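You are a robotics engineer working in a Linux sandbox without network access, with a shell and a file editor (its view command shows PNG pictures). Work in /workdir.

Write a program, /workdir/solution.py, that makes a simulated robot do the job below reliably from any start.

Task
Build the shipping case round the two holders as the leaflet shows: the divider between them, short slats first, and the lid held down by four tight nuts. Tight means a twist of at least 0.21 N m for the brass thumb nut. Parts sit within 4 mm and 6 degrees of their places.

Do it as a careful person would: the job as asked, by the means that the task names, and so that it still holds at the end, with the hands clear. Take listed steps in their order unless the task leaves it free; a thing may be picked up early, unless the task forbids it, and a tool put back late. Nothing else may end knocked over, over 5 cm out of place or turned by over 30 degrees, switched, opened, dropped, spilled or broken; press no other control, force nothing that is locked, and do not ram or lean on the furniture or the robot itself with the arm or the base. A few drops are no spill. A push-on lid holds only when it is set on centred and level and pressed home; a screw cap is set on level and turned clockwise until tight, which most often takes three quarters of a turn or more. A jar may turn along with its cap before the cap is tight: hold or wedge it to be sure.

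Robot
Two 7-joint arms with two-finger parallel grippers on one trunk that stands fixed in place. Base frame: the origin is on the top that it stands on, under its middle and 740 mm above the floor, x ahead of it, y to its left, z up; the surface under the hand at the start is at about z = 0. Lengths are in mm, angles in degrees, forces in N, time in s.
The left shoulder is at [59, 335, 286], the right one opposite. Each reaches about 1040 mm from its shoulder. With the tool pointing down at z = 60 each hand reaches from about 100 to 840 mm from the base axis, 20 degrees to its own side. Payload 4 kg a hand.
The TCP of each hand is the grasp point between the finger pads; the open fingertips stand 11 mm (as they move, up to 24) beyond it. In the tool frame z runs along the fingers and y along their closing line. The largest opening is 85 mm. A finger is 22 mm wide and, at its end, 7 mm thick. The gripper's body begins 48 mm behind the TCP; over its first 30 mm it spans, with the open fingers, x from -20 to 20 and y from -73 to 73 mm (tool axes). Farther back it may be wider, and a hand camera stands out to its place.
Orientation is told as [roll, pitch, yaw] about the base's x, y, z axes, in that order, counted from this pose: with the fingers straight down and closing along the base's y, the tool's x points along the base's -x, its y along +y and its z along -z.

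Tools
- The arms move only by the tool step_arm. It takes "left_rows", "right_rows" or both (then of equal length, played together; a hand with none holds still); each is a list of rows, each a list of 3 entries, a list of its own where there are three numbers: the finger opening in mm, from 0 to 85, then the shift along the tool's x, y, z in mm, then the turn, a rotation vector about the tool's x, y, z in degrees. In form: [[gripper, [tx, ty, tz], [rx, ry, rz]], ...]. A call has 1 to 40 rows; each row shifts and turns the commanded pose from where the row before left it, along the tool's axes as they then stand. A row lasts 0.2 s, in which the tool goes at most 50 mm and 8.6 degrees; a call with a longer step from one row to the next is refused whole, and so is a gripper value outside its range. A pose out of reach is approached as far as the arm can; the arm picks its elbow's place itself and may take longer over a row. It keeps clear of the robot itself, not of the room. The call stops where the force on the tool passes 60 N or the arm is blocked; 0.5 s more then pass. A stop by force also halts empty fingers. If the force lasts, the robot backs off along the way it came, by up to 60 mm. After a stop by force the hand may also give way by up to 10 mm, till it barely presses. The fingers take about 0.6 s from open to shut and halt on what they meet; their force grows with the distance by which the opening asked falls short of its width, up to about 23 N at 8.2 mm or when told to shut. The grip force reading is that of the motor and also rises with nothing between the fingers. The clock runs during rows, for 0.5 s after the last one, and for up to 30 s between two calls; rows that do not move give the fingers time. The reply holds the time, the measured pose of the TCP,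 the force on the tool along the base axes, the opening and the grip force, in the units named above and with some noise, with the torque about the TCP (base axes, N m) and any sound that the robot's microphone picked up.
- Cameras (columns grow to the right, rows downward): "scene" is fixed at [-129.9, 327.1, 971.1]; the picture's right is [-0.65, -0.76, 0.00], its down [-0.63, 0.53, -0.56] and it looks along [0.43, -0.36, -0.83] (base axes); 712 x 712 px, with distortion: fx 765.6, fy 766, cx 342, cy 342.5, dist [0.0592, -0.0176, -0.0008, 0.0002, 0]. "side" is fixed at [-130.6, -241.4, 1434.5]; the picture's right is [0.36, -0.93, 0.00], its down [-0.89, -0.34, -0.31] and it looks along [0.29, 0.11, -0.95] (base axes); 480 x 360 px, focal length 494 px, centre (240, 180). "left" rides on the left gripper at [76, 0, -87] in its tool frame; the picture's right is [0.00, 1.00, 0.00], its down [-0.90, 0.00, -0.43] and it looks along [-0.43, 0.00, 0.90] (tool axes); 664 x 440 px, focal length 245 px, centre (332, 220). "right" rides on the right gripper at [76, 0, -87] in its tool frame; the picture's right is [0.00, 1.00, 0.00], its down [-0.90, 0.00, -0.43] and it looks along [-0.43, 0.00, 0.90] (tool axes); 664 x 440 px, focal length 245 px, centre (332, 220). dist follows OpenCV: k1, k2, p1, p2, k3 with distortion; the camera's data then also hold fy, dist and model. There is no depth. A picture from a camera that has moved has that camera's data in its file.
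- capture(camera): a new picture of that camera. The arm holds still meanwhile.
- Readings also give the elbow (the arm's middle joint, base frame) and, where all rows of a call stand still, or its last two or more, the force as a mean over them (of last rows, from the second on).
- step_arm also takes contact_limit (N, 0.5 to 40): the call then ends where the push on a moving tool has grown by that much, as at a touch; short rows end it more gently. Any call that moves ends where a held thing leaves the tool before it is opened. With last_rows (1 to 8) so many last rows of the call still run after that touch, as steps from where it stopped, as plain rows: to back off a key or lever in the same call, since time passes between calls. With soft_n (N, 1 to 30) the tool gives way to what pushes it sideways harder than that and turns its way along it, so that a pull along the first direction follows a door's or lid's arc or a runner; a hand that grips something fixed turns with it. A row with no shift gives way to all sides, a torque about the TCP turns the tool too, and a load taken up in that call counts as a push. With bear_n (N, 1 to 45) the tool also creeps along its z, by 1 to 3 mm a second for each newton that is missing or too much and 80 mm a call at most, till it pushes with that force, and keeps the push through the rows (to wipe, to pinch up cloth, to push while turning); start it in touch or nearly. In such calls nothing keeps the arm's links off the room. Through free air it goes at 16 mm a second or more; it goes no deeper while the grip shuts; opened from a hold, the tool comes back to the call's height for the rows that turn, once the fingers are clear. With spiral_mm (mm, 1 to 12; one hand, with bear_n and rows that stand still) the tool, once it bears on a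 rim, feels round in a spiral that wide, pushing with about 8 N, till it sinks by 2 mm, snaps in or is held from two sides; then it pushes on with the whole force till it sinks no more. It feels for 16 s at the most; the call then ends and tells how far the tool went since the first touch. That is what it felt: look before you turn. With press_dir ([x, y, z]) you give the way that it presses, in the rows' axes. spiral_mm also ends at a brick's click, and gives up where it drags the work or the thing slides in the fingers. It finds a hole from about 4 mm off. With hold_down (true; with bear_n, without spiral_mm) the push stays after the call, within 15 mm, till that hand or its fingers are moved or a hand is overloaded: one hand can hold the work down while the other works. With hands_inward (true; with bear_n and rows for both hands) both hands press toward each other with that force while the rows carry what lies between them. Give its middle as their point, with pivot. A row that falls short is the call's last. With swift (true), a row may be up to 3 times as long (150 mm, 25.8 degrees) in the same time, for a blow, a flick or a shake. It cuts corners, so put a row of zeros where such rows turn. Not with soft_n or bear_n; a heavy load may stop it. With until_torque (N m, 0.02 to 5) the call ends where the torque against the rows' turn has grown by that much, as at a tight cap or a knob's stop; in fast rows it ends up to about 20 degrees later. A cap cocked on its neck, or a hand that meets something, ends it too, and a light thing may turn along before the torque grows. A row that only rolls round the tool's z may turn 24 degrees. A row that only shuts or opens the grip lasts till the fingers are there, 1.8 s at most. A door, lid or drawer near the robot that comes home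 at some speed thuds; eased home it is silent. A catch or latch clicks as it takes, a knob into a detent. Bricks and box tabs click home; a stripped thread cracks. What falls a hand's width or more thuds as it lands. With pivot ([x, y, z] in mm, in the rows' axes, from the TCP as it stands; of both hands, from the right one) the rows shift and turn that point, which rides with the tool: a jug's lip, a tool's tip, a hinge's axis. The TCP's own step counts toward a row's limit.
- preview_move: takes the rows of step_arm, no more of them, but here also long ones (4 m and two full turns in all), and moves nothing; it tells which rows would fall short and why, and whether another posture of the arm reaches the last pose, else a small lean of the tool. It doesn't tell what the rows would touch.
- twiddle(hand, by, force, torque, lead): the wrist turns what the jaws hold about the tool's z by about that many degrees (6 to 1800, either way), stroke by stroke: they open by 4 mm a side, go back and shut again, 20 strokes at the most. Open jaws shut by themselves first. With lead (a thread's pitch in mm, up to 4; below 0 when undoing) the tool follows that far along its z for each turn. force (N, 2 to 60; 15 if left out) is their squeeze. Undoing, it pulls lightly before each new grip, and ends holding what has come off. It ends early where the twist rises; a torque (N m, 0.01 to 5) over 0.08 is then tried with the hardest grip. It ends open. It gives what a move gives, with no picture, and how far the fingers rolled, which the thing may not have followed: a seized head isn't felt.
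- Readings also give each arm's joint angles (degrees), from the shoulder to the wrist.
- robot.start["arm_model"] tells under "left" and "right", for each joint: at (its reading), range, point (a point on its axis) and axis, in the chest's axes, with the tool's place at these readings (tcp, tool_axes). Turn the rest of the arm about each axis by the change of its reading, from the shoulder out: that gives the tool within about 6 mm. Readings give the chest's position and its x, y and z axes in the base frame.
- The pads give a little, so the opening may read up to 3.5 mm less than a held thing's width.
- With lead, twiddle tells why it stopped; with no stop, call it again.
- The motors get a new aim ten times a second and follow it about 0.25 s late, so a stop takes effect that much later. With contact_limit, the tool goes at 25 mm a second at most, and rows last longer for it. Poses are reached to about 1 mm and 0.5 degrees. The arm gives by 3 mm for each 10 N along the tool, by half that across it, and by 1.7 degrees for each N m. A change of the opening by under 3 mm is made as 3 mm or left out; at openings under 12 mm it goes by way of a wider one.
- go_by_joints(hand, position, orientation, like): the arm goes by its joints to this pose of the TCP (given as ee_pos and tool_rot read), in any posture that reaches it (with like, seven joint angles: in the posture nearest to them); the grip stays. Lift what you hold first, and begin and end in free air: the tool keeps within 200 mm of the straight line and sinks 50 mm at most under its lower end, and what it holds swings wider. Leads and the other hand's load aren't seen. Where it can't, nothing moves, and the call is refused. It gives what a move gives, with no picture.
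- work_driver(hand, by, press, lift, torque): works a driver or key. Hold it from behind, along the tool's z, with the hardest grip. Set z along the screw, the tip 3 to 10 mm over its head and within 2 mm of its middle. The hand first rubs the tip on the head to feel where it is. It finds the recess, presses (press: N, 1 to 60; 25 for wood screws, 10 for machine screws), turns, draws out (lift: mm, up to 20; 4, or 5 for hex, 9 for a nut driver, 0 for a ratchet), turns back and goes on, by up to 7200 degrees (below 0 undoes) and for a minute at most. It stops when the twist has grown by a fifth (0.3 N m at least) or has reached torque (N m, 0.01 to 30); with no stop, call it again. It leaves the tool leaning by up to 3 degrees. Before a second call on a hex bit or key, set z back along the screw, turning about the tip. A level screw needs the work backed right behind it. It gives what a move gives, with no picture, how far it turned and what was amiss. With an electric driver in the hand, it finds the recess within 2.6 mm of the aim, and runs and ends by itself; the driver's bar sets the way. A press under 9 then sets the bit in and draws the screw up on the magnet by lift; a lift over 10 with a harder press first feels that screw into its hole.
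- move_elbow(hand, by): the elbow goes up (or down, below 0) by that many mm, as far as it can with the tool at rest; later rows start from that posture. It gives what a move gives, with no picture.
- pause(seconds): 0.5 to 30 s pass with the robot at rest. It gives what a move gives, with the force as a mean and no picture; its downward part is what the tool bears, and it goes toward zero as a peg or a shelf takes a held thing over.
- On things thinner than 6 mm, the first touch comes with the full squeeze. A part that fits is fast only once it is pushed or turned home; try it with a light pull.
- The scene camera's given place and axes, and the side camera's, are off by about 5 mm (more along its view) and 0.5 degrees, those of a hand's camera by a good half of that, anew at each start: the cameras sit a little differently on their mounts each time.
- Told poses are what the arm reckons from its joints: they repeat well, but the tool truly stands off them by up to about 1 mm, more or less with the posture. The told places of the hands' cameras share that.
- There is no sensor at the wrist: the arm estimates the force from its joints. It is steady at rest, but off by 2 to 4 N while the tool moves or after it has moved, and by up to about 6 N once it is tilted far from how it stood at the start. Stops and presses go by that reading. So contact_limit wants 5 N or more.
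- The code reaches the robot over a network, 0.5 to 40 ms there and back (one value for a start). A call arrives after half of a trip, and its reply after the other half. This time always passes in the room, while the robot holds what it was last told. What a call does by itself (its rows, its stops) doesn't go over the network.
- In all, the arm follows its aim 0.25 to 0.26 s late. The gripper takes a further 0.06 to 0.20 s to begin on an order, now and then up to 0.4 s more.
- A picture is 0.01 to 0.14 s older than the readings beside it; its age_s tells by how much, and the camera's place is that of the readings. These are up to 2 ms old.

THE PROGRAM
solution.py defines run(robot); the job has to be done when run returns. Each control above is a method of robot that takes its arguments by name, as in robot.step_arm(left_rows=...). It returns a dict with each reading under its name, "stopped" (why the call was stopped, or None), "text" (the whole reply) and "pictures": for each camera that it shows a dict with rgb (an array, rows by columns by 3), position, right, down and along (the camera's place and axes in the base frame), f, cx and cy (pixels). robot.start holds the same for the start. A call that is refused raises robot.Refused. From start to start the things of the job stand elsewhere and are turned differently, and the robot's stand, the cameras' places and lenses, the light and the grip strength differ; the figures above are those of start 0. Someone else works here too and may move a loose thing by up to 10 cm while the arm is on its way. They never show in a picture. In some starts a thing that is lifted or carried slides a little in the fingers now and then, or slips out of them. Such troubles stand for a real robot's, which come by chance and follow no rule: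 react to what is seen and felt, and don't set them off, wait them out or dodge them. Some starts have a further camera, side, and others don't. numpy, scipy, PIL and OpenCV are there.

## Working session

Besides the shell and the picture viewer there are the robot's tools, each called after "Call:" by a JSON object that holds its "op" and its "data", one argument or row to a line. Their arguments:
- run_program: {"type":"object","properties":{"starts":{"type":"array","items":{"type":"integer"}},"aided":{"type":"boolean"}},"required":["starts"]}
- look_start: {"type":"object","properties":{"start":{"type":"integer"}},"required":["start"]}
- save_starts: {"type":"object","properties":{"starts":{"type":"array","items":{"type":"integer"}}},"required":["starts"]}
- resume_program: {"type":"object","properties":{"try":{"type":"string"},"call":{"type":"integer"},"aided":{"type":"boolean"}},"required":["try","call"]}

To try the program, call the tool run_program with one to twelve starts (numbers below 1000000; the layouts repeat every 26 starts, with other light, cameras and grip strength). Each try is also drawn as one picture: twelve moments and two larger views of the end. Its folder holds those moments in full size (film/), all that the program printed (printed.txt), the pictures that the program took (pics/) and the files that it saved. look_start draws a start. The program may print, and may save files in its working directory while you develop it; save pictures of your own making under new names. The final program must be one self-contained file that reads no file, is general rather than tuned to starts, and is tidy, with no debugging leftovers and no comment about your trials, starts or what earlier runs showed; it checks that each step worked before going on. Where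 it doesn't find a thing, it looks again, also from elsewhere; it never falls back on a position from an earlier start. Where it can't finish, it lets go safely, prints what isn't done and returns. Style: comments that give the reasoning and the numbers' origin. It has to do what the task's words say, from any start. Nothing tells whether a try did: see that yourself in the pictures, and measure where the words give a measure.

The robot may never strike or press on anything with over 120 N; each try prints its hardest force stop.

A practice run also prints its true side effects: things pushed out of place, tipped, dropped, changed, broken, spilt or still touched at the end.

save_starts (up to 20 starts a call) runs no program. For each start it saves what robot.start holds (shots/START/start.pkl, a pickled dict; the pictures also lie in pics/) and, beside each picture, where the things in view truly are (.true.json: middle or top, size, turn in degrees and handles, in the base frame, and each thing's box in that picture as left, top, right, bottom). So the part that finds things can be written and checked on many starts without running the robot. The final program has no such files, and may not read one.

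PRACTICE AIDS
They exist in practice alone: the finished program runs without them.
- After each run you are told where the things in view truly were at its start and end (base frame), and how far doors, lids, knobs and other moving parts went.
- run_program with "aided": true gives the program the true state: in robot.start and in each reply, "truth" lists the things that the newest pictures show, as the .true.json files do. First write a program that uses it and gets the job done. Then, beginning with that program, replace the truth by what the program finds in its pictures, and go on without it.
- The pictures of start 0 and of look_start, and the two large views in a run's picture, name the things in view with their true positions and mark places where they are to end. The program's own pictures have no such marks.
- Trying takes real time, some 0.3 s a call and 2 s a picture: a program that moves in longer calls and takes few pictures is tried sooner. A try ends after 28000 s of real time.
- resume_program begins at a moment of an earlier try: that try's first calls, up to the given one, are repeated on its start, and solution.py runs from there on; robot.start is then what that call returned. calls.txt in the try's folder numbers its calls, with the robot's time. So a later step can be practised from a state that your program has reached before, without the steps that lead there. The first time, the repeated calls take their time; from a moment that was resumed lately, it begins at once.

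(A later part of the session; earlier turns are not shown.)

```bash
cd /workdir && cat dev/p3_arm.py
```

```text
# ---------------------------------------------------------------- moving

DOWN = pose(pitch=180)                  # the tool's axes at roll, pitch and yaw zero
UPPER_ARM, FOREARM, WRIST = 421.0, 314.0, 310.0     # from the arm model; the last one ends at the TCP
TRAVEL_Z = ROD_TOP + 18                 # nothing on the table is taller than the rods
TOUCH = 8                               # N; the force reading is off by up to 4 N in motion


def lean_and_yaw(tool):
    """The tool's turn from straight down as a lean about a level axis (x, y) and then a yaw.
    Unlike roll and pitch, this stays well defined when the tool lies level."""
    x, y, z = (tool @ DOWN)[2, :3]
    lean = unit([y, -x, 0]) * np.degrees(np.arccos(np.clip(z, -1, 1)))
    level = tool @ DOWN @ twist(np.r_[0, 0, 0, -lean])
    return np.r_[lean[:2], np.degrees(np.arctan2(level[1, 0], level[0, 0]))]


class Trouble(Exception):
    """A step didn't go as planned. It may be tried again after a new look."""


class Arm:
    """One hand: where it is, what it holds, and how to move it and look with it."""

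    def __init__(self, robot, name):
        self.robot, self.name, self.side = robot, name, 1 if name == "left" else -1
        start = robot.start
        self.shoulder = np.add(start["chest position"], start["arm_model"][name]["point"][1])
        self.read(start)
        self.grip = float(np.clip(self.opening, 0, 85))
        self.holder = inverse(self.tool) @ camera_pose(start["pictures"][name])
        self.mount, self.calibrated = np.zeros(6), False
        self.load = None                # the part in the fingers, with its pose in the tool frame
        self.slipped_at = None          # where a part fell from them during this step
        self.keep_out = joined()        # the solids that stand higher than the rods

    def read(self, reply):
        self.tool = pose(*reply[self.name + "_ee_pos"], *reply[self.name + "_tool_rot"]) @ DOWN
        self.opening, self.joints = reply[self.name + "_grip_width"], reply[self.name + "_joint angles"]
        self.twist = -float(np.dot(reply[self.name + "_moment"], self.tool[:3, 2]))    # against a clockwise turn
        return reply

    def look(self):
        picture = self.robot.capture(camera=self.name)["pictures"][self.name]
        return View(picture, self.holder, self.mount, self.opening, self.load.solids() if self.load else ())

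    # ---- what the arm can reach

    def middle_yaw(self, tool):
        """The middle of the last joint's range lies 140 degrees round from the arm's own direction."""
        x, y, _ = carry(tool, -WRIST * Z) - self.shoulder
        return np.degrees(np.arctan2(y, x)) + 140 * self.side

    def yaw(self, tool):
        """The tool's yaw, counted within that range, so that no move winds past the joint's stop."""
        middle = self.middle_yaw(tool)
        return middle + (lean_and_yaw(tool)[2] - middle + 180) % 360 - 180

    def polar(self, tool):
        """The wrist's distance and bearing from the shoulder, seen from above; the TCP's height;
        and the tool's lean and yaw."""
        x, y, _ = carry(tool, -WRIST * Z) - self.shoulder
        return np.r_[np.hypot(x, y), np.degrees(np.arctan2(y, x)), tool[2, 3], lean_and_yaw(tool)[:2], self.yaw(tool)]

    def from_polar(self, distance, bearing, z, roll, pitch, yaw):
        tool = pose(z=z, yaw=yaw) @ twist([0, 0, 0, roll, pitch, 0]) @ DOWN
        wrist = self.shoulder + carry(pose(yaw=bearing), distance * X)
        return shifted(tool, (wrist + WRIST * tool[:3, 2]) * (1, 1, 0))

    def strain(self, tool):
        """How near the pose is to the joints' limits; it is in reach below 1. The elbow's range
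        keeps the wrist 243 to 734 mm from the shoulder, and the wrist bends by up to 117 degrees."""
        line = carry(tool, -WRIST * Z) - self.shoulder
        length, out = np.linalg.norm(line), unit(line)
        cosine = np.clip((FOREARM ** 2 + length ** 2 - UPPER_ARM ** 2) / (2 * FOREARM * length), -1, 1)
        forearm = out * cosine - unit(Z - out[2] * out) * np.sqrt(1 - cosine ** 2)
        bend = np.degrees(np.arccos(forearm @ tool[:3, 2]))
        return max(abs(length - 488) / 236, bend / 112, abs(self.yaw(tool) - self.middle_yaw(tool)) / 176)

    def bulk(self):
        """Points on the hand and its load, in the tool frame."""
        points = hand_points(round(self.opening))
        if self.load is None:
            return points
        shape = self.load.shape
        return np.vstack([points, carry(self.load.pose, np.vstack([shape.feet, shape.edges[::3, :3]]))])

    def aloft(self, tool):
        """The pose raised until fingers and load clear everything on the table."""
        return shifted(tool, max(TRAVEL_Z - carry(tool, self.bulk())[:, 2].min(), 0) * Z)

    # ---- rows

    def between(self, start, end, shares):
        """Poses on the way from start to end, on an arc round the shoulder."""
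        a, b = self.polar(start), self.polar(end)
        return [self.from_polar(*(a + share * (b - a))) for share in shares]

    def rows(self, way, step):
        """Rows along the poses, with a half step at each end for a gentle start and stop."""
        rows = []
        for start, end in itertools.pairwise(way):
            eighths = [untwist(inverse(a) @ b) for a, b in itertools.pairwise(self.between(start, end, np.arange(9) / 8))]
            count = int(np.ceil(8 * (np.linalg.norm(np.reshape(eighths, (8, 2, 3)), axis=2) / (step, 8.2)).max()))
            shares = [0, 1] if count < 2 else np.clip((np.arange(count + 2) - 0.5) / count, 0, 1)
            for a, b in itertools.pairwise(self.between(start, end, shares)):
                row = untwist(inverse(a) @ b)
                rows.append([self.grip, row[:3].tolist(), row[3:].tolist()])
        return rows

    def send(self, rows, **options):
        for first in range(0, len(rows), 40):
            reply = self.read(self.robot.step_arm(**{self.name + "_rows": rows[first:first + 40]}, **options))
            if self.load and self.opening < self.load.shape.width - 4:
                name, self.load, self.slipped_at = self.load.shape.name, None, self.tool[:2, 3]
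                raise Trouble(f"the {name} slipped out of the fingers")
            if reply["stopped"]:
                return reply["stopped"]
        return None

    def play(self, rows, **options):
        """Plays the rows; gives the reason if the tool didn't get to their end. Rows are always
        counted from the measured pose, so the joints' lag doesn't add up from move to move."""
        aim = functools.reduce(np.matmul, (twist(np.r_[shift, turn]) for _, shift, turn in rows), self.tool)
        stopped = self.send(rows, **options)
        miss = untwist(inverse(aim) @ self.tool)
        if stopped or (np.linalg.norm(miss[:3]) < 10 and np.linalg.norm(miss[3:]) < 3):
            return stopped
        self.send(self.rows([aim, self.tool], 47))      # only a stop calls the commanded pose back by itself
        return "out of reach"

    # ---- moves

    def move(self, *targets):
        """Through free air."""
        stopped = self.play(self.rows([self.tool, *targets], 47))
        if stopped:
            raise Trouble(f"the {self.name} hand didn't get where it was sent: {stopped}")

    def feel(self, target, force=TOUCH):
        """Slowly toward the target; True if a touch ended the move."""
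        return self.play(self.rows([self.tool, target], 5), contact_limit=force) is not None

        self.grip = float(opening)
        self.play([[self.grip, [0, 0, 0], [0, 0, 0]]])

    def roll(self, turn, lead=0.0, **options):
        """Turns the tool about its own z, following a thread of that lead; True if it was stopped."""
        count = int(abs(turn) // 23.9) + 1
        return self.play([[self.grip, [0, 0, lead * turn / 360 / count], [0, 0, turn / count]]] * count,
                         **options) is not None

    def route(self, start, end):
        """The way between two raised poses. The upper arm stands upright with the wrist some 270 mm
        from the shoulder; a turn made there winds the shoulder up, and swings the load against the
        arm's column. So wide turns are made farther out, as far as there is room."""
        a, b = self.polar(start), self.polar(end)
        ways = [[start, end]] if np.abs(a - b)[[1, 5]].max() < 30 else []
        for distance, lift in itertools.product((430, 380, 330), (0, 70, 140)):
            ways.append([start, *(self.from_polar(max(p[0], distance), p[1], p[2] + lift, *p[3:]) for p in (a, b)), end])
        bulk = self.bulk()

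        def room(tools):
            points = np.vstack([carry(tool, bulk) for tool in tools])
            return (min(clearance(points, self.keep_out), points[:, 2].min() - TRAVEL_Z + 35, 30)
                    - 300 * max(max(map(self.strain, tools)) - 1, 0))

        enough, rooms = room([start, end]) - 3, []
        for way in ways:
            rooms.append(room([tool for leg in itertools.pairwise(way) for tool in self.between(*leg, np.arange(16) / 16)]))
            if rooms[-1] > enough:
                break
        return ways[np.argmax(rooms)]

    def travel(self, target):
        """Up, across and down to the target."""
        if self.wound_up():
            self.unwind()
        way = [self.tool, *self.route(self.aloft(self.tool), self.aloft(target)), target]
        self.move(*(a for before, a in itertools.pairwise(way[:-1]) if differ(a, before) and differ(a, target)), target)

    def park(self):
        """To its own side, clear of where the other hand works."""
        rest = pose(420, 500 * self.side, 300, yaw=40 * self.side) @ DOWN
        if apart(self.tool, rest) > 30:
            self.travel(rest)

    # ---- the posture

    def last_joint(self, tool):
        """About where the last joint stands at that pose in the usual posture."""
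        return 20 - self.side * (self.yaw(tool) - self.middle_yaw(tool))

    def wound_up(self):
        """The arm picks its own elbow, and may come to stand with its shoulder turned half round, or
        with its wrist on the far side of the last joint's stop."""
        first, second, third, *_, last = self.joints
        return second < -15 or max(abs(first), abs(third)) > 145 or abs(last - self.last_joint(self.tool)) > 180

    def unwind(self):
        """Back to the usual posture. With the upper arm upright the first and third joints turn about
        the same line, so there they can be turned back without the hand swinging far."""
        _, bearing, *_, yaw = self.polar(self.tool)
        self.play(self.rows([self.tool, self.aloft(self.tool), self.from_polar(330, bearing, 430, 0, 0, yaw)], 47))
        target = self.from_polar(350, bearing, 430, 0, 0, bearing + 90 * self.side)
        try:
            self.read(self.robot.move_elbow(hand=self.name, by=100))
            self.read(self.robot.go_by_joints(
                hand=self.name, position=target[:3, 3].tolist(), orientation=angles(target @ DOWN).tolist(),
                like=[float(-bearing * self.side), 5, 0, 80, 0, 95, float(self.last_joint(target))]))
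        except self.robot.Refused as refusal:
            print(f"The {self.name} arm keeps its posture: {refusal}")
```

```bash
cd /workdir && sed -n 1,270p dev/p4_job.py
```

```text
# ---------------------------------------------------------------- planning

def pinch(bottom, top, width, tilt):
    """The tool on an upright bar: as deep as 3 mm over its bottom, so that the bar doesn't swing
    in the pads (which are 22 mm wide), and leaning by tilt with the pads centred on the bar."""
    tip = bottom + 3 + 11 * np.sin(np.radians(tilt))
    return pose(-(top - tip) / 2 * np.tan(np.radians(tilt)), 0, tip, pitch=tilt) @ DOWN @ pose(z=-tip_reach(width))


def grasps(shape, awkward):
    """Tool poses in the part's frame, each with a cost. A lean of about 20 degrees lifts the camera
    over the part, and lets the arm fold far enough to reach the table beside its own shoulder.
    The awkward ones are for a part that can't be had by the others."""
    turns, offsets = [pose(), pose(yaw=180)], (-30, 30) if awkward else (0,)
    if shape is HOLDER:                 # by a wide board, which leans outward
        wall = pose(0, 35.6, 140, roll=-HOLDER_TAPER)
        return [(turn @ wall @ flip @ pose(pitch=tilt) @ DOWN, abs(tilt) / 30)
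                for turn in turns for flip in turns for tilt in ((-15, 27) if awkward else (0, 15))]
    if shape is DIVIDER:
        return [(turn @ pose(z=DIVIDER_HEIGHT - 2, pitch=tilt) @ DOWN, 0)
                for turn in turns for tilt in ((-18, 18) if awkward else (0,))]
    if shape is NUT:
        return [(pose(yaw=yaw) @ pinch(-0.5, NUT_HEIGHT, shape.width, tilt), tilt / 15)
                for yaw in range(0, 360, 20) for tilt in ((15, 28) if awkward else (0,))]
    bottom, top = (LID_THICKNESS, HANDLE_TOP) if shape is LID else (0, SLAT_HEIGHT)
    return [(turn @ pose(x=offset) @ pinch(bottom, top, shape.width, tilt), abs(tilt - 20) / 25)
            for turn in turns for offset in offsets for tilt in (0, 10, 20, 27, 34)]


class Step:
    """One part to put in. seat is its pose in the case's frame; its underside meets what guides
    it at the height entry, and it is let go at the height release."""

    def __init__(self, shape, seat, entry, release=None):
        self.shape, self.seat, self.entry = shape, seat, entry
        self.release = seat[2, 3] if release is None else release


class Tightening:
    """A nut on its rod that is to be run down to its seat and tightened."""
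    shape = None

    def __init__(self, seat):
        self.seat = seat


def leaflet_steps():
    steps = [Step(DIVIDER, pose(z=FLOOR_TOP), RAIL_TOP)]
    steps += [Step(HOLDER, pose(0, side * HOLDER_Y, FLOOR_TOP), BLOCK_TOP) for side in (1, -1)]
    # No finger fits beside the holders, so a slat is let go just over their rims, once the rods
    # are right through it; they guide it the rest of the way.
    free = HOLDER_HEIGHT + FLOOR_TOP - 1
    for layer in range(3):
        z = FLOOR_TOP + 2 * layer * SLAT_HEIGHT
        steps += [Step(SHORT, pose(0, side * ROD_Y, z), ROD_TOP, free) for side in (1, -1)]
        steps += [Step(LONG, pose(side * ROD_X, 0, z + SLAT_HEIGHT, yaw=90), ROD_TOP, free) for side in (1, -1)]
    steps.append(Step(LID, pose(z=LID_SEAT, yaw=90), ROD_TOP))
    for x, y in RODS:
        steps += [Step(NUT, pose(x, y, THREAD_TOP), ROD_TOP), Tightening(pose(x, y, NUT_SEAT))]
    return steps


# x, y, z, pitch and yaw for the left hand, mirrored for the right one. The camera looks on its half
# of the table from all round, which is what shows how it is mounted.
SURVEY = [(400, 470, 270, 25, 10), (500, 400, 320, 15, 70), (420, 430, 290, 0, 150),
          (410, 250, 260, 10, 130), (330, 170, 270, 20, 60), (480, 130, 330, 20, 0)]
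# How far a fit may move a part between the flat pads, if it is held fast and if it has slid
STEADY, SLID = (1.0, 0.7, 0.7, 0.3, 0.3, 0.4), (4, 1.0, 3, 0.3, 4, 0.5)
SEATED = (1.5, 1.5, 1, 0.5, 0.5, 1)     # the play that a part has in the case
STROKE = 330                            # the last joint's range is 350 degrees
LEAST = {CASE: 0.5, DIVIDER: 0.6, HOLDER: 0.55, LID: 0.65, SHORT: 0.7, LONG: 0.7, NUT: 0.6}


# ---------------------------------------------------------------- the job

class Job:
    def __init__(self, robot):
        self.arms = [Arm(robot, "right"), Arm(robot, "left")]
        self.steps = leaflet_steps()    # those still to do
        self.case = None
        self.built = []                 # parts in the case, posed in its frame
        self.tight = []                 # tightenings that no later one has put in doubt
        self.loose = []                 # parts on the table
        self.fixed = joined()           # all else that takes up room
        self.stale = list(self.arms)    # the arms whose half of the table wants a new look
        self.busy = self.arms[0]
        self.taken_from = None          # where the part in the fingers lay
        self.let_go = None              # the step whose part was let go in the case, but not yet seen there
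        self.tried = []                 # the grasps that were tried for this step
        self.setbacks = 0               # of this step
        # The arms' columns, the camera mast and the wall behind the table
        for x, y, _ in [arm.shoulder for arm in self.arms] + [(0, 0, 0)]:
            self.keep_clear_of(box((x - 50, x + 50), (y - 50, y + 50), (0, 340)))
        self.keep_clear_of(box((670, 900), (-1000, 1000), (0, 1000)))

    # ---- what is where

    def keep_clear_of(self, solid):
        self.fixed = joined(self.fixed, solid)
        for arm in self.arms:
            arm.keep_out = self.fixed

    def in_case(self):
        return moved(solids_of(self.built), self.case.pose)

    def obstacles(self, but=None):
        parts = [part for part in self.loose + [self.case] if part is not but]
        return joined(solids_of(parts), self.in_case(), self.fixed)

    def make_way_for(self, arm):
        self.busy = arm
        for other in self.arms:
            if other is not arm:
                other.park()

    def survey(self, arm):
        """Looks over the arm's half of the table and notes afresh what lies there. After each
        setback it looks from other places."""
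        self.make_way_for(arm)
        arm.grip, views = 85.0, []
        aside = carry(pose(yaw=137 * self.setbacks), min(12 * self.setbacks, 36) * X)
        tools = [pose(x, y * arm.side, z, 0, pitch, yaw * arm.side) @ DOWN for x, y, z, pitch, yaw in SURVEY]
        if arm.slipped_at is not None:  # and from all round the place where something fell
            spot = pose(np.clip(arm.slipped_at[0], 340, 440), np.clip(arm.slipped_at[1], -520, 520), 310)
            middle = arm.middle_yaw(spot @ DOWN)
            tools += [spot @ pose(yaw=middle - turn * arm.side) @ pose(x=-90) @ DOWN for turn in range(150, -151, -60)]
        for tool in (shifted(tool, aside) for tool in tools):
            if arm.strain(tool) < 1:
                arm.travel(tool)
                views.append(arm.look())
        if not arm.calibrated:
            arm.mount, sightings = calibrate(views)
            if sightings < 25:
                raise Trouble(f"the {arm.name} camera saw too few holes to be calibrated")
            arm.calibrated = True
            for view in views:
                view.camera = view.told @ twist(arm.mount)
        self.find_case(views)
        if self.let_go and self.in_place(self.let_go, views):
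            self.finish(self.let_go)
        self.find_parts(arm, views)

    def find_case(self, views):
        fits, guesses = [], candidates(CASE, views, (230, 580, -300, 300), 6)
        for guess in guesses + ([self.case.resting()] if self.case else []):
            guess = guess @ pose(yaw=180 * (guess[0, 0] < 0))       # it looks the same both ways round
            fits.append(fit(CASE, guess, views, solids=moved(solids_of(self.built), guess)))
        best = max(fits, key=lambda part: part.support, default=None)
        if best is None or best.support < LEAST[CASE]:
            raise Trouble("the case wasn't found")
        if self.case is None:           # the leaflet stands behind it and leans back by 30 degrees
            self.keep_clear_of(box((0, 5), (-220, 220), (0, 310), pose(*best.pose[:2, 3] + (97, 0), pitch=30)))
        self.case = best

    def find_parts(self, arm, views):
        middle = self.case.pose[1, 3]
        region = (110, 660, *sorted((middle - 110 * arm.side, 690 * arm.side)))
        self.loose = [part for part in self.loose if (part.pose[1, 3] - middle) * arm.side < 0]
        # Nuts are small and hide easily, so they are sought once the table is clear.
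        cleared = any(part.shape is LID for part in self.built)
        for shape in [NUT] if cleared else [HOLDER, DIVIDER, LID, LONG, SHORT]:
            count = sum(step.shape is shape for step in self.steps)
            others = [part for part in self.loose if part.shape is not shape]
            solids = joined(solids_of(others), self.in_case(), self.case.solids(), self.fixed)
            for part in detect(shape, views, region, count, solids, LEAST[shape]) if count else []:
                self.loose = [old for old in self.loose if old.shape is not shape or apart(old.pose, part.pose) > 12]
                self.loose.append(part)

    def locate_part(self, part, views):
        """Brings the pose of a part on the table up to date."""
        solids = self.obstacles(but=part)
        new = fit(part.shape, part.resting(), views, solids=solids, reaches=(7, 4, 2.5, 1.5, 1.5))
        if new.support < LEAST[part.shape] - 0.1 or woodenness(new, views, solids) < 0.6:
            self.loose.remove(part)
            raise Trouble(f"the {part.shape.name} isn't where it was")
        part.pose = new.pose

    def locate_case(self, views):
        """Brings the case's pose up to date. The newest picture has to bear that out by itself, if
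        it shows enough, or else the case was moved after the others were taken."""
        solids = self.in_case()
        new = fit(CASE, self.case.resting(), views, solids=solids, reaches=(7, 4, 2.5, 1.5, 1.5))
        support = new.support
        if len(views) > 1 and len(usable_edges(views[-1], CASE.edges, new.pose, solids)) > 40:
            support = fit(CASE, new.pose, views[-1:], (1, 1, 0.3, 0.1, 0.1, 0.5), solids, (2.5, 1.5, 1.5)).support
        if min(support, new.support) < LEAST[CASE] - 0.1:
            raise Trouble("the case isn't where it was")
        self.case = new

    def locate_load(self, arm):
        """Takes a picture and finds how the part now lies in the fingers. One picture tells little
        of its swing between the pads, so it counts as unmoved unless another pose fits clearly better."""
        view = arm.look()
        shape, inside = arm.load.shape, [view.in_hand()]
        best = fit(shape, arm.load.pose, inside, STEADY)
        guesses = [arm.load.pose]
        if best.support < 0.7:
            guesses += [pose(dx, 0, dz + 12, pitch=swing) @ pose(z=-12) @ arm.load.pose
                        for dx, dz, swing in itertools.product((-10, 0, 10), (0, 7), (-16, -8, 0, 8, 16))]
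        other = max((fit(shape, guess, inside, SLID, reaches=(10, 7, 4, 2.5, 1.5, 1.5)) for guess in guesses),
                    key=lambda part: part.support)
        if other.support > best.support + 0.08:
            best = other
        if best.support < 0.35:
            raise Trouble(f"the {shape.name} can't be made out in the fingers")
        arm.load, view.load = best, best.solids()
        return view

    # ---- taking a part from the table

    def tool_at(self, seat, held, height):
        """The tool's pose that has the held part over its seat, with its underside at that height."""
        return self.case.pose @ shifted(seat, (height - seat[2, 3]) * Z) @ inverse(held)

    def seats(self, arm, step, held):
        """The part fits either way round (a nut any way): for each way that the arm can manage in
        this grip, its cost, the tool's yaw and the seat."""
        options = []
        solids = joined(self.case.solids(), self.in_case(), self.fixed)
        for yaw in range(0, 360, step.shape.period or 20):
            seat = step.seat @ pose(yaw=yaw)
            low, high = (self.tool_at(seat, held, z) for z in (step.release, TRAVEL_Z + 10))
            strain = max(arm.strain(low), arm.strain(high))
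            if strain < 1 and clearance(carry(low, gripper_points(round(step.shape.width) + 8)), solids) > 0.5:
                options.append((3 * strain ** 12, arm.yaw(high), seat))
        return options

    @staticmethod
    def easiest(seats, yaw):
        """Cost and pose of the best of the seats for a tool that comes from this yaw."""
        return min(((cost + abs(there - yaw) / 400, seat) for cost, there, seat in seats),
                   key=lambda option: option[0], default=(np.inf, None))

    def plans(self, step, awkward):
        """The ways to do the step: cost, arm, part, grasp and finger opening."""
        for arm in self.arms:
            parts = [part for part in self.loose if part.shape is step.shape
                     and (part.pose[1, 3] - self.case.pose[1, 3]) * arm.side > -110]
            for grasp, cost in grasps(step.shape, awkward) if parts and arm.calibrated else []:
                seats = self.seats(arm, step, inverse(grasp))
                for part in parts if seats else []:
                    tool, solids = part.pose @ grasp, self.obstacles(but=part)
                    strain = max(arm.strain(tool), arm.strain(shifted(tool, TRAVEL_Z * Z)))
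                    effort = cost + 3 * strain ** 12 + self.easiest(seats, arm.yaw(tool))[0]
                    effort += 2 * (step.shape is NUT and step.seat[1, 3] * arm.side < 0)    # each hand its own rods
                    effort += 3 * sum(not differ(tool, earlier) for earlier in self.tried)
                    for spare in (20, 13, 8, 6) if strain < 1 else ():
                        opening = round(step.shape.width) + spare
                        room = min(clearance(carry(tool, gripper_points(opening)), solids), spare / 2)
                        if room > -2:   # the fingers' tapered backs may nudge a neighbour that little
                            yield effort + 7 / (room + 2.5), arm, part, grasp, opening

    def plan(self, step):
        """The plan with most room to spare."""
        plans = list(self.plans(step, False))
        if not plans or self.setbacks > 1:
            plans += self.plans(step, True)
        if not plans:
            raise Trouble(f"no {step.shape.name} can be had")
        return min(plans, key=lambda plan: plan[0])[1:]

    def pick(self, arm, part, grasp, opening):
        """The part may have been moved since it was last seen, so it is found again from high up,
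        from just over it, and once more between the open fingers."""
        self.tried.append(part.pose @ grasp)
        arm.grip = float(opening)
        hover = shifted(part.pose @ grasp, 42 * Z)
        arm.travel(arm.aloft(hover))
        views = [arm.look()]
        self.locate_part(part, views)
```

```bash
cd /workdir && sed -n 270,530p dev/p4_job.py
```

```text
        self.locate_part(part, views)
        if arm.tool[2, 3] > hover[2, 3] + 20:
            arm.move(shifted(part.pose @ grasp, 42 * Z))
            views.append(arm.look())
            self.locate_part(part, views[-1:])
            self.locate_part(part, views)
        if arm.feel(part.pose @ grasp):
            raise Trouble(f"the fingers met something on the way down to the {part.shape.name}")
        self.locate_part(part, [arm.look()] + views[-1:])
        if np.linalg.norm((part.pose @ grasp - arm.tool)[:3, 3]) > 1.2:
            arm.feel(part.pose @ grasp)
        arm.set_grip(0)
        if abs(arm.opening - part.shape.width) > 2.8:
            raise Trouble(f"the fingers didn't close on the {part.shape.name}")
        self.loose.remove(part)
        self.taken_from = part.pose
        # Closing has squared the part to the pads; only its place in their plane is as it was.
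        x, _, z, _, swing, _ = untwist(inverse(arm.tool) @ part.pose @ grasp)
        arm.load = Part(part.shape, pose(x, 0, z, pitch=swing) @ inverse(grasp))
        arm.move(shifted(arm.tool, 25 * Z), arm.aloft(arm.tool))

    # ---- putting it in

    def vantages(self, arm, view, hover):
        """Poses near hover from which, with that from hover itself, the camera sees all four rods
        past the fingers and their load."""
        rods = carry(self.case.pose, [(x, y, z) for x, y in RODS for z in np.linspace(40, ROD_TOP - 2, 24)])
        corners = carry(arm.load.pose, 1.25 * arm.load.shape.feet)

        def sight(tool):
            there = view.from_tool(tool)
            return (there.sees(rods, self.in_case()) / np.linalg.norm(rods - there.eye, axis=1)).reshape(4, -1).sum(1)

        tools = [shifted(hover, shift) for shift in itertools.product(*[(-150, -100, -50, 0, 50, 100, 150)] * 2, (15, 70))]
        tools = [tool for tool in tools if arm.strain(tool) < 0.97
                 and clearance(carry(tool, np.vstack([gripper_points(20), corners])), self.fixed) > 30]
        sights, seen, chosen = [sight(tool) for tool in tools], sight(hover), []
        while tools and len(chosen) < 2 and (not chosen or seen.min() < 0.02):
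            k = np.argmax([np.sum(np.sqrt(seen + more)) for more in sights])
            chosen.append(tools.pop(k))
            seen = seen + sights.pop(k)
        return sorted(chosen, key=lambda tool: apart(tool, arm.tool))

    def misfit(self, arm, seat):
        """How far the held part's feet are off their places sideways, and their heights."""
        feet = carry(inverse(self.case.pose) @ arm.tool @ arm.load.pose, arm.load.shape.feet)
        return np.linalg.norm((feet - carry(seat, arm.load.shape.feet))[:, :2], axis=1).max(), feet[:, 2]

    def line_up(self, arm, step):
        """Brings the held part to just over where it begins to engage; gives the seat aimed at."""
        view = self.locate_load(arm)
        _, seat = self.easiest(self.seats(arm, step, arm.load.pose), arm.yaw(arm.tool))
        if seat is None:
            raise Trouble(f"the {step.shape.name} can't be brought to its place in this grip")
        views = []
        for tool in self.vantages(arm, view, self.tool_at(seat, arm.load.pose, TRAVEL_Z)):
            arm.travel(tool)
            views.append(arm.look())
        self.locate_case(views)
        arm.travel(self.tool_at(seat, arm.load.pose, TRAVEL_Z))
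        views.append(self.locate_load(arm))
        self.locate_case(views)
        if step.entry < ROD_TOP:
            if arm.feel(self.tool_at(seat, arm.load.pose, step.entry + 16)):
                raise Trouble(f"the {step.shape.name} met something on its way down")
            self.locate_case(views + [self.locate_load(arm)])
        # The joints stick by about 0.6 mm, so the aim is corrected in short moves that all go down.
        for gap in (9, 5, 3, 2):
            arm.feel(self.tool_at(seat, arm.load.pose, step.entry + gap))
            if gap < 9 and self.misfit(arm, seat)[0] < 0.8:
                break
        return seat

    def insert(self, arm, step):
        """Lowers the held part onto what guides it and lets go; False if it didn't engage."""
        seat = self.line_up(arm, step)
        drops = step.release > step.seat[2, 3]
        for force in (TOUCH, 1.5 * TOUCH, 2 * TOUCH):
            arm.feel(self.tool_at(seat, arm.load.pose, step.release - (0 if drops else 3)), force)
            self.locate_load(arm)
            off, heights = self.misfit(arm, seat)
            if off < 4 and heights.max() < step.release + (8 if drops else 4):
                arm.load, self.let_go = None, step
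                arm.set_grip(step.shape.width + 8)
                arm.move(arm.aloft(shifted(arm.tool, 30 * Z)))
                return True
            if off > 4 or heights.min() > step.entry - 4:
                break                   # it stands on the rim; if it only rubs, it is aimed anew and pushed on
        arm.feel(shifted(arm.tool, (step.entry + 5 - heights.min()) * Z), 2 * TOUCH)
        arm.move(arm.aloft(arm.tool))
        return False

    def in_place(self, step, views):
        """Whether the pictures show the step's part in the case. A slat may hang askew on the rods,
        by 4 degrees at most, until the next layer lands on it."""
        hangs = itertools.product(np.arange(8, step.release - step.seat[2, 3] + 1, 8), (0, 3.5, -3.5))
        guesses = (self.case.pose @ step.seat @ pose(z=lift, pitch=lean) for lift, lean in [(0, 0), *hangs])
        return any(fit(step.shape, guess, views, SEATED, self.in_case()).support > 0.6 for guess in guesses)

    def put_in(self, step):
        arm, part, grasp, opening = self.plan(step)
        self.make_way_for(arm)
        self.pick(arm, part, grasp, opening)
        if not any(self.insert(arm, step) for _ in range(4)):
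            raise Trouble(f"the {step.shape.name} doesn't go in")
        if not self.in_place(step, [arm.look()]):
            arm.move(shifted(arm.tool, (-40, 0, 40)))
            if not self.in_place(step, [arm.look()]):
                raise Trouble(f"the {step.shape.name} isn't to be seen in its place")
        if step.shape is DIVIDER:       # its stand stays behind
            self.keep_clear_of(box((-45, 45), (-18, 18), (-STAND_BOTTOM, 22), self.taken_from))

    # ---- the nuts

    @staticmethod
    def holds_fast(arm):
        """Turns the nut with the full grip, in small steps. Once it stands still, its corners (it is 2 mm
        wider over them, every 45 degrees) force the pads apart: then it has had all the twist that
        the fingers can give. Gives the greatest twist read, or None if the nut just turned on."""
        idle, twists = arm.twist, []
        arm.set_grip(0)
        narrowest = arm.opening
        while len(twists) < 7 or (len(twists) < 25 and max(twists[-2:]) > 0.3):
            arm.roll(7, THREAD_PITCH)
            twists.append(arm.twist - idle)
            if arm.opening > narrowest + 1.2:
                return max(twists)
            narrowest = min(narrowest, arm.opening)
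        return None

    def locate_nut(self, step, views, play):
        """The nut on its rod, at whatever height; play is how far off the rod's place it may be."""
        guesses = [self.case.pose @ shifted(step.seat, lift * Z) for lift in (0, 4, THREAD_TOP - NUT_SEAT)]
        nut = max((fit(NUT, guess, views, (play, play, 4, 0.3, 0.3, 0.01), reaches=(7, 4, 2.5, 1.5, 1.5))
                   for guess in guesses), key=lambda part: part.support)
        if nut.support < LEAST[NUT] - 0.1:
            raise Trouble("the nut isn't to be seen on its rod")
        return nut.pose

    def tighten(self, step):
        """Runs the nut down and tightens it, in strokes as long as the wrist's range."""
        arm = max(self.arms, key=lambda arm: arm.side * step.seat[1, 3])
        self.make_way_for(arm)
        grasp = self.case.pose @ step.seat @ pinch(0.5, NUT_HEIGHT, NUT.width, 0)
        first_yaw = arm.middle_yaw(grasp) + STROKE / 2 + 8 * arm.side

        def turned():
            return (first_yaw - arm.yaw(arm.tool) + 10) % 360 - 10

        def look_from_both_sides():
            """Two pictures half a turn apart place the nut against the very axis that the hand turns about."""
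            views = [arm.look()]
            arm.roll(-turned() if turned() > 130 else 180)
            return self.locate_nut(step, views + [arm.look()], 3)

        arm.grip = NUT.width + 9
        arm.travel(pose(*grasp[:3, 3] + 40 * Z, yaw=first_yaw - 180) @ DOWN)
        nut = look_from_both_sides()
        grasp = pose(*nut[:2, 3], grasp[2, 3], yaw=first_yaw) @ DOWN
        # Until it is about down by its height in the pictures, or the twist rises, it is just spun.
        free_strokes = int(360 * (nut[2, 3] + 0.5 - NUT_SEAT) / THREAD_PITCH // STROKE)
        for stroke in range(12):
            if arm.feel(grasp):
                raise Trouble("the fingers met something beside the nut")
            reached = self.holds_fast(arm) if stroke >= free_strokes else arm.set_grip(0)
            if reached is not None:
                break
            if abs(arm.opening - NUT.width - 1) > 3:
                raise Trouble("the fingers didn't close on the nut")
            # The twist reading is noisy by up to 0.2 N m, so nothing less can end a stroke.
            if arm.roll(STROKE - turned(), THREAD_PITCH, until_torque=0.25):
                free_strokes = 0
            arm.set_grip(NUT.width + 9)
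            arm.roll(-turned())
        else:
            raise Trouble("the nut doesn't get tight")
        arm.set_grip(NUT.width + 9)
        arm.move(shifted(arm.tool, 40 * Z))
        gap = look_from_both_sides()[2, 3] - NUT_SEAT
        print(f"A nut stands fast at {reached:.2f} N m, {gap:.1f} mm from its seat.")
        if gap > 3:
            raise Trouble("the nut binds before it is down")
        if stroke > 0:                  # it has drawn the stack together, which may have slackened the others
            self.steps += self.tight
            self.tight = []

    # ---- the whole job

    def finish(self, step):
        self.steps.remove(step)
        self.let_go, self.tried, self.setbacks = None, [], 0
        for arm in self.arms:
            arm.slipped_at = None
        if isinstance(step, Tightening):
            self.tight.append(step)
            next(part for part in self.built if part.shape is NUT and apart(part.pose, step.seat) < 1).pose = step.seat
        else:
            self.built.append(Part(step.shape, step.seat))
        if step.shape is LID:
            self.stale = list(self.arms)

    def put_back(self, arm):
        """Sets the held part down where it was taken from. It goes down slowly all the way, since
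        it may hang otherwise than is thought."""
        tool = self.taken_from @ inverse(arm.load.pose)
        arm.travel(arm.aloft(tool))
        arm.feel(shifted(tool, -2 * Z))
        arm.load = None

    def clear_hands(self):
        """Empties the hands and lifts them."""
        for arm in self.arms:
            if arm.load:
                self.put_back(arm)
            if arm.grip == 0:
                arm.set_grip(min(arm.opening + 9, 85))
            if differ(arm.tool, arm.aloft(arm.tool)):
                arm.move(arm.aloft(arm.tool))

    def attempt(self):
        """Does the next step, after a new look round if one is due."""
        try:
            self.clear_hands()
            while self.stale:
                self.survey(self.stale[0])
                self.stale = [arm for arm in self.stale if arm is not self.busy]
            step = self.steps[0]
            if isinstance(step, Tightening):
                self.tighten(step)
            else:
                self.put_in(step)
            self.finish(step)
        except (Trouble, self.arms[0].robot.Refused) as trouble:
            print(f"Looking again: {trouble}.")
            self.setbacks += 1
            others = [arm for arm in self.arms if arm is not self.busy and (arm in self.stale or self.setbacks > 1)]
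            self.stale = [self.busy] + others

    def run(self):
        while self.steps and self.setbacks < 7:
            self.attempt()
        try:
            self.clear_hands()
            for arm in self.arms:
                arm.park()
        except Trouble as trouble:
            print(f"The hands couldn't be put away: {trouble}.")
        left = [step.shape.name if step.shape else "tightening of a nut" for step in self.steps]
        print(f"Not done: {', '.join(left)}." if left else "The case is built and its four nuts are tight.")


def run(robot):
    Job(robot).run()
```

```bash
cd /workdir && cat dev/tail.py dev/build.py dev/fallen.py dev/dropper.py dev/e3.py dev/ed.py dev/lg; sed -n 1,200p dev/lab.py; ls runs | tail -30
```

```text
# ================================================================ debugging (dev builds only)
import pickle, time, traceback, os, base64
_LOG = open("log.txt", "w"); _FITS = []; _VIEWS = []; _T0 = time.time()
_SHAPES = {s.name: s for s in globals().values() if isinstance(s, Shape)}
def _say(*a):
    print(*a, file=_LOG); _LOG.flush()
def _fmt(T, tool=False):
    return "(%.1f %.1f %.1f | %.1f %.1f %.1f)" % (*T[:3, 3], *angles(T @ DOWN if tool else T))

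class _Proxy:
    def __init__(s, robot, n):
        s._r, s.n, s.start, s.Refused, s.t = robot, n, robot.start, robot.Refused, 0
    def __getattr__(s, name):
        def call(**kw):
            s.n += 1; t0 = time.time()
            try: out = getattr(s._r, name)(**kw)
            except s.Refused as e: _say("#%d REFUSED %s" % (s.n, name), str(e)[:300]); raise
            if name == "capture": return out
            if name == "preview_move": _say("#%d preview" % s.n, out["text"][:600]); return out
            h = kw.get("hand") or ("left" if "left_rows" in kw else "right")
            s.t = out["time"]
            extra = [l for l in out["text"].split("\n") if l.startswith("heard") or (name != "step_arm" and not l.startswith(("left", "right", "chest", "time")))]
            _say("#%d t%.1f r%.1f %s %s" % (s.n, s.t, time.time() - t0, name, h), {k: (len(v) if k.endswith("rows") else np.round(v, 1).tolist() if isinstance(v, list) else v) for k, v in kw.items() if k != "hand"}, out[h + "_ee_pos"], out[h + "_tool_rot"],
                 "F", out[h + "_ft_force"], "M", out[h + "_moment"], "w", out[h + "_grip_width"], "g%.0f" % out[h + "_gripper_force"], "q", np.round(out[h + "_joint angles"]).astype(int).tolist(), (out["stopped"] or "")[:150], extra or "")
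            return out
        return call

_look = Arm.look
def _look2(self):
    v = _look(self); v.id = self.robot.n
    _VIEWS.append(dict(id=v.id, hand=self.name, told=v.told, holder=self.holder, mount=self.mount.copy(), opening=v.opening, load=v.load))
    return v
Arm.look = _look2
_fit = fit; _quiet = [0]; _steady = [0]
def fit(shape, guess, views, *a, **k):
    p = _fit(shape, guess, views, *a, **k)
    if not _quiet[0] and shape.name != "hole":
        inh = bool(np.allclose(views[0].tool, np.eye(4)))
        if inh and a[0] is STEADY: _steady[0] = len(_FITS)
        _FITS.append(dict(shape=shape.name, guess=guess, pose=p.pose, support=p.support, views=[v.id for v in views], in_hand=inh, a=a, k=k))
        if not (inh and a[0] is SLID and not np.allclose(guess, _FITS[_steady[0]]["guess"])): _say("   fit%d" % (len(_FITS) - 1), shape.name, "hand" if inh else "", [v.id for v in views], _fmt(p.pose), "moved", np.round(untwist(inverse(guess) @ p.pose), 1).tolist(), "s%.2f" % p.support)
    return p
_detect = detect
def detect(shape, *a, **k):
    _quiet[0] += 1; t = time.time()
    try: ps = _detect(shape, *a, **k)
    finally: _quiet[0] -= 1
    _say("   detect", shape.name, "%.1fs" % (time.time() - t), *[_fmt(p.pose) + "s%.2f" % p.support for p in ps])
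    return ps
_calibrate = calibrate
def calibrate(views):
    m = _calibrate(views); _say("   calibrate", np.round(m[0], 2), m[1]); return m
_find_case = Job.find_case
def _find_case2(self, views):
    _quiet[0] += 1
    try: _find_case(self, views)
    finally: _quiet[0] -= 1
    _say("   case", _fmt(self.case.pose), "s%.2f" % self.case.support)
Job.find_case = _find_case2
_misfit = Job.misfit
def _misfit2(self, *a):
    m = _misfit(self, *a); _say("   misfit %.2f" % m[0], np.round(m[1], 1)); return m
Job.misfit = _misfit2
_ll = Job.locate_load
def _ll2(self, arm):
    v = _ll(self, arm)
    if not np.allclose(arm.load.pose, _FITS[_steady[0]]["pose"]): _say("   SLID to", _fmt(arm.load.pose), "s%.2f" % arm.load.support)
    return v
Job.locate_load = _ll2
_tinit = Trouble.__init__
def _tinit2(self, *a):
    _tinit(self, *a); _say("!! TROUBLE", *a)
Trouble.__init__ = _tinit2

def _pp(p): return p and (p.shape.name, p.pose, p.support)
def _up(p): return p and Part(_SHAPES[p[0]], p[1], p[2])
class _P(pickle.Pickler):
    def persistent_id(s, o):
        if isinstance(o, Shape): return "S" + o.name
        if isinstance(o, _Proxy): return "robot"
    def reducer_override(s, o):
        if type(o).__name__ in ("Job", "Arm", "Part", "Step", "Tightening") and not isinstance(o, type): return (dict, (), None, None, iter([("__c", type(o).__name__), *vars(o).items()]))
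        return NotImplemented
def _dump(job):
    import io; f = io.BytesIO(); _P(f).dump(job); return f.getvalue()
def _restore(robot, data):
    import io
    class U(pickle.Unpickler):
        def persistent_load(s, k): return robot if k == "robot" else _SHAPES[k[1:]]
    memo = {}
    def build(o):
        if isinstance(o, list): return [build(x) for x in o]
        if isinstance(o, dict) and "__c" in o:
            if id(o) not in memo:
                c = globals()[o["__c"]]; memo[id(o)] = n = c.__new__(c); vars(n).update({k: build(v) for k, v in o.items() if k != "__c"})
            return memo[id(o)]
        return o
    raw = U(io.BytesIO(data)).load(); job = build(raw); job.setbacks = 0
    if robot:
        for arm in job.arms: arm.read(robot.start)
    return job
_STATES = {}
def _mark(job, what):
    n = job.arms[0].robot.n; _STATES[n] = _dump(job)
    _say("== call %d real %.0fs:" % (n, time.time() - _T0), what)
def _marked(name):
    f = getattr(Job, name)
    def g(self, *a, **k):
        _mark(self, "%s, %d steps left, next %s" % (name, len(self.steps), getattr(self.steps[0].shape, "name", "tighten") if self.steps else "")); return f(self, *a, **k)
    setattr(Job, name, g)
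for _n in ("put_in", "survey", "insert", "tighten"):
    if hasattr(Job, _n): _marked(_n)

_RESUME = None
def experiment(job): job.run()
#EXPERIMENT
def run(robot):
    job = None
    try:
        if _RESUME:
            n, d = pickle.loads(base64.b64decode(_RESUME)); proxy = _Proxy(robot, n); job = _restore(proxy, d)
        else:
            proxy = _Proxy(robot, 0); job = Job(proxy)
        experiment(job)
    except Exception:
        traceback.print_exc(); _say(traceback.format_exc())
    finally:
        if job: _mark(job, "end")
        pickle.dump(dict(fits=_FITS, views=_VIEWS, states=_STATES), open("log.pkl", "wb"))
        print("end: real %.0f s, robot %.0f s, %d calls, %d steps left" % (time.time() - _T0, proxy.t, proxy.n, len(job.steps)))
"""build.py [final | debug [RUN CALL] [exp=FILE]]"""
import sys, pickle, base64, glob
d='/workdir/dev/'
src=''.join(open(d+f).read() for f in ('p1_geometry.py','p2_vision.py','p3_arm.py','p4_job.py'))
args=[a for a in sys.argv[1:] if '=' not in a]; opts=dict(a.split('=') for a in sys.argv[1:] if '=' in a)
if args and args[0]=='debug':
    tail=open(d+'tail.py').read()
    if len(args)>2:
        S=pickle.load(open(glob.glob('/workdir/runs/%03d_start%s/log.pkl'%(int(args[1].partition('_')[0]),args[1].partition('_')[2] or '*'))[0],'rb'))['states']; n=int(args[2])
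        tail=tail.replace('_RESUME = None','_RESUME = %r'%base64.b64encode(pickle.dumps((n,S[n]))))
    if 'exp' in opts: tail=tail.replace('#EXPERIMENT',open(d+opts['exp']).read())
    src+=tail
open('/workdir/solution.py','w').write(src)
compile(src,'solution.py','exec'); print(len(src.split('\n')),'lines')
exec(open('/workdir/dev/lab.py').read().split("if __name__")[0])
import io,re
_tail=open('/workdir/dev/tail.py').read()
_SHAPES=SH
exec(_tail[_tail.index('def _restore'):_tail.index('_STATES = {}')])
def cases(run=23,starts=(0,1,3,4,5,6,8,9)):
    for s in starts:
        R=Run(f'{run}_{s}'); L=open(R.dir+'/log.txt').read().split('\n'); shape=None; first=None
        for l in L:
            m=re.match(r'!! TROUBLE the (.*) slipped',l)
            if m: shape=m.group(1)
            m=re.match(r'== call (\d+) .*: survey,',l)
            if m: first=int(m.group(1))
            m=re.match(r'== call (\d+) .*: surveyed',l)
            if m and shape:
                n=int(m.group(1)); yield R,s,n,SH[shape],[i for i in sorted(R.views) if first<i<=n]; shape=None
# practice only: lets go of the load at a chosen row of a carry, as a slip would
_rng = np.random.default_rng(0); _drop = dict(rows=None, n=0)
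def DROP(shape, n): return None
_pick = Job.pick
def _pick2(self, arm, part, *a):
    _drop["n"] += 1; _drop["rows"] = DROP(part.shape, _drop["n"])
    if _drop["rows"] is not None: _say("~~ will drop", part.shape.name, "after rows", _drop["rows"])
    return _pick(self, arm, part, *a)
Job.pick = _pick2
_send = Arm.send
def _send2(self, rows, **options):
    k = _drop["rows"]
    if self.load is None or k is None or len(rows) > 38: return _send(self, rows, **options)
    if k >= len(rows):
        _drop["rows"] -= len(rows); return _send(self, rows, **options)
    _drop["rows"] = None; w = self.load.shape.width + 7
    _say("~~ dropping near", _fmt(functools.reduce(np.matmul, (twist(np.r_[s, t]) for _, s, t in rows[:k + 1]), self.tool), True))
    self.read(self.robot.step_arm(**{self.name + "_rows": rows[:k] + [[w, *r[1:]] for r in rows[k:k + 3]] + [[w, [0, 0, 0], [0, 0, 0]]]}))
    return _send(self, [[0.0, [0, 0, 0], [0, 0, 0]]])
Arm.send = _send2
def _seed(job):
    global _rng
    _rng = np.random.default_rng(int(abs(job.arms[0].robot.start["right_ee_pos"][0]) * 1000 + abs(job.arms[0].robot.start["left_ee_pos"][1]) * 10))
# practice only: lets go of the load at a chosen row of a carry, as a slip would
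_rng = np.random.default_rng(0); _drop = dict(rows=None, n=0)
def DROP(shape, n): return None
_pick = Job.pick
def _pick2(self, arm, part, *a):
    _drop["n"] += 1; _drop["rows"] = DROP(part.shape, _drop["n"])
    if _drop["rows"] is not None: _say("~~ will drop", part.shape.name, "after rows", _drop["rows"])
    return _pick(self, arm, part, *a)
Job.pick = _pick2
_send = Arm.send
def _send2(self, rows, **options):
    k = _drop["rows"]
    if self.load is None or k is None or len(rows) > 38: return _send(self, rows, **options)
    if k >= len(rows):
        _drop["rows"] -= len(rows); return _send(self, rows, **options)
    _drop["rows"] = None; w = self.load.shape.width + 7
    _say("~~ dropping near", _fmt(functools.reduce(np.matmul, (twist(np.r_[s, t]) for _, s, t in rows[:k + 1]), self.tool), True))
    self.read(self.robot.step_arm(**{self.name + "_rows": rows[:k] + [[w, *r[1:]] for r in rows[k:k + 3]] + [[w, [0, 0, 0], [0, 0, 0]]]}))
    return _send(self, [[0.0, [0, 0, 0], [0, 0, 0]]])
Arm.send = _send2
def _seed(job):
    global _rng
    _rng = np.random.default_rng(int(abs(job.arms[0].robot.start["right_ee_pos"][0]) * 1000 + abs(job.arms[0].robot.start["left_ee_pos"][1]) * 10))
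_mode = dict(on=False)
def DROP(shape, n): return int(_rng.choice([4, 5, 6, *_rng.integers(8, 34, 3)])) if _mode["on"] else None
def experiment(job):
    _seed(job)
    def drop(step):
        _mode["on"] = True
        try: job.put_in(step); _say("~~ went in"); job.finish(step)
        except Trouble: pass
        _mode["on"] = False
        job.clear_hands(); job.let_go = None; job.tried = []
        try: job.survey(job.busy)
        except Trouble: pass
        _mark(job, "surveyed")
        for arm in job.arms: arm.slipped_at = None
    while len(job.steps) > 23 and job.setbacks < 3: job.attempt()
    if _rng.random() < 0.75:
        drop(job.steps[0])
        if _rng.random() < 0.5: drop(job.steps[1])
    else:
        job.attempt(); job.attempt()
    slats = [s for s in job.steps if s.shape in (SHORT, LONG)]
    for k in range(4): drop(slats[2 * (k % 2) + int(_rng.integers(2))])
class Ed:
    def __init__(s,p): s.p='/workdir/dev/'+p; s.s=open(s.p).read()
    def sub(s,a,b):
        assert s.s.count(a)==1,(s.s.count(a),a); s.s=s.s.replace(a,b); return s
    def between(s,a,b,new):
        i=s.s.index(a); j=s.s.index(b,i) if b else len(s.s); s.s=s.s[:i]+new+s.s[j:]; return s
    def save(s): open(s.p,'w').write(s.s)
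#!/bin/bash
# lg RUN_START PATTERN BEFORE AFTER [max]
r=${1%_*}; s=${1#*_}
grep -m ${5:-99} -B$3 -A$4 -- "$2" /workdir/runs/$(printf %03d $r)_start$s/log.txt | sed -E "s/ M \[[^]]*\]//; s/step_arm //; s/'(left|right)_rows': //; s/'contact_limit': /cl/; s/; the commanded pose.*//; s/ r[0-9.]+ / /" | cut -c1-${W:-210}
"""offline helpers: R=Run(8); R.view(id), R.show([fit numbers])"""
import pickle,glob,json,sys,time
exec(''.join(open('/workdir/dev/'+f).read() for f in ('p1_geometry.py','p2_vision.py','p3_arm.py','p4_job.py')))
np.set_printoptions(suppress=True,precision=2,linewidth=200)
SH={s.name:s for s in list(globals().values()) if isinstance(s,Shape)}
def fmt(T): return "(%.1f %.1f %.1f | %.1f %.1f %.1f)" % (*T[:3, 3], *angles(T))
class Run:
    def __init__(s,n):
        n,_,st=str(n).partition('_'); s.dir=glob.glob(f'/workdir/runs/{int(n):03d}_start'+(st or '*'))[0]; d=pickle.load(open(s.dir+'/log.pkl','rb'))
        s.fits,s.states=d['fits'],d['states']; s.views={v['id']:v for v in d['views']}
        s.mounts={}
        for v in d['views']: s.mounts[v['hand']]=v['mount']
        s.files=sorted(glob.glob(s.dir+'/pics/*.png'),key=lambda f:int(f.split('/')[-1].split('_')[0]))
        s.files=[f for f in s.files if not f.split('/')[-1].startswith('000')][-len(s.views):]
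        s.file=dict(zip(sorted(s.views),s.files))
    def view(s,i,mount=None):
        v=s.views[i]; T=v['told']
        pic=dict(rgb=cv2.imread(s.file[i])[...,::-1],f=245.,cx=332.,cy=220.,position=T[:3,3],right=T[:3,0],down=T[:3,1],along=T[:3,2])
        w=View(pic,v['holder'],s.mounts[v['hand']] if mount is None else mount,v['opening'],v['load']); w.id=i; w.rgb=pic['rgb']; return w
    def fit_views(s,k):
        f=s.fits[k]; return [s.view(i).in_hand() if f['in_hand'] else s.view(i) for i in f['views']]
    def refit(s,k,**kw):
        f=s.fits[k]; return fit(SH[f['shape']],f['guess'],s.fit_views(k),*f['a'],**{**f['k'],**kw})
    def draw(s,k,which=-1,size=660,part=None):
        f=s.fits[k]; solids=f['k'].get('solids',f['a'][1] if len(f['a'])>1 else ())
        return overlay(s.fit_views(k)[which],SH[f['shape']],f['pose'] if part is None else part.pose,solids,size,'fit%d'%k)
def overlay(v,shape,T,solids=(),size=660,tag=''):
    rows=usable_edges(v,shape.edges,T,solids)
    if not len(rows): return cv2.resize(v.rgb[...,::-1],(size,size))
    _,px,n=trace(v,rows,T); off,st=find_steps(v,px,n,1.5)
    c=(px.min(0)+px.max(0))/2; h=max((px.max(0)-px.min(0)).max()/2+15,40); z=size/2/h
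    M=np.array([[z,0,size/2-z*c[0]],[0,z,size/2-z*c[1]]]); im=cv2.warpAffine(np.ascontiguousarray(v.rgb[...,::-1]),M,(size,size),flags=cv2.INTER_CUBIC)
    for p,o,t in zip(px,off,st):
        q=M@np.r_[p,1]; cv2.circle(im,tuple(int(a*16) for a in q),24,(0,255,0) if t>5 and abs(o)<.7 else (0,0,255) if t>5 else (255,0,0),-1,cv2.LINE_AA,4)
    cv2.putText(im,'%s v%d'%(tag,v.id),(5,20),0,.6,(0,255,255),2); return im
def sheet(ims,n=3,out='/workdir/tmp/a.jpg'):
    ims=list(ims)
    while len(ims)%n: ims.append(ims[0]*0)
    cv2.imwrite(out,np.vstack([np.hstack(ims[i:i+n]) for i in range(0,len(ims),n)]))
if __name__=='__main__':
    R=Run(sys.argv[1])
    if sys.argv[2]=='v':
        ims=[]
        for i in map(int,sys.argv[3:]):
            im=cv2.imread(R.file[i]); cv2.putText(im,str(i),(5,25),0,.8,(0,0,255),2); ims.append(im)
        sheet(ims,min(3,len(ims)) if len(ims)!=4 else 2)
    else: sheet([R.draw(*map(int,k.split(':'))) for k in sys.argv[2:]],min(3,len(sys.argv)-2))
018_start1
018_start8
019_start3
019_start6
019_start8
019_start9
020_start10
020_start11
020_start12
020_start13
020_start14
020_start15
020_start16
020_start7
021_start0
021_start1
021_start2
021_start4
022_start2
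022_start28
022_start33
022_start7
023_start0
023_start1
023_start3
023_start4
023_start5
023_start6
023_start8
023_start9
```

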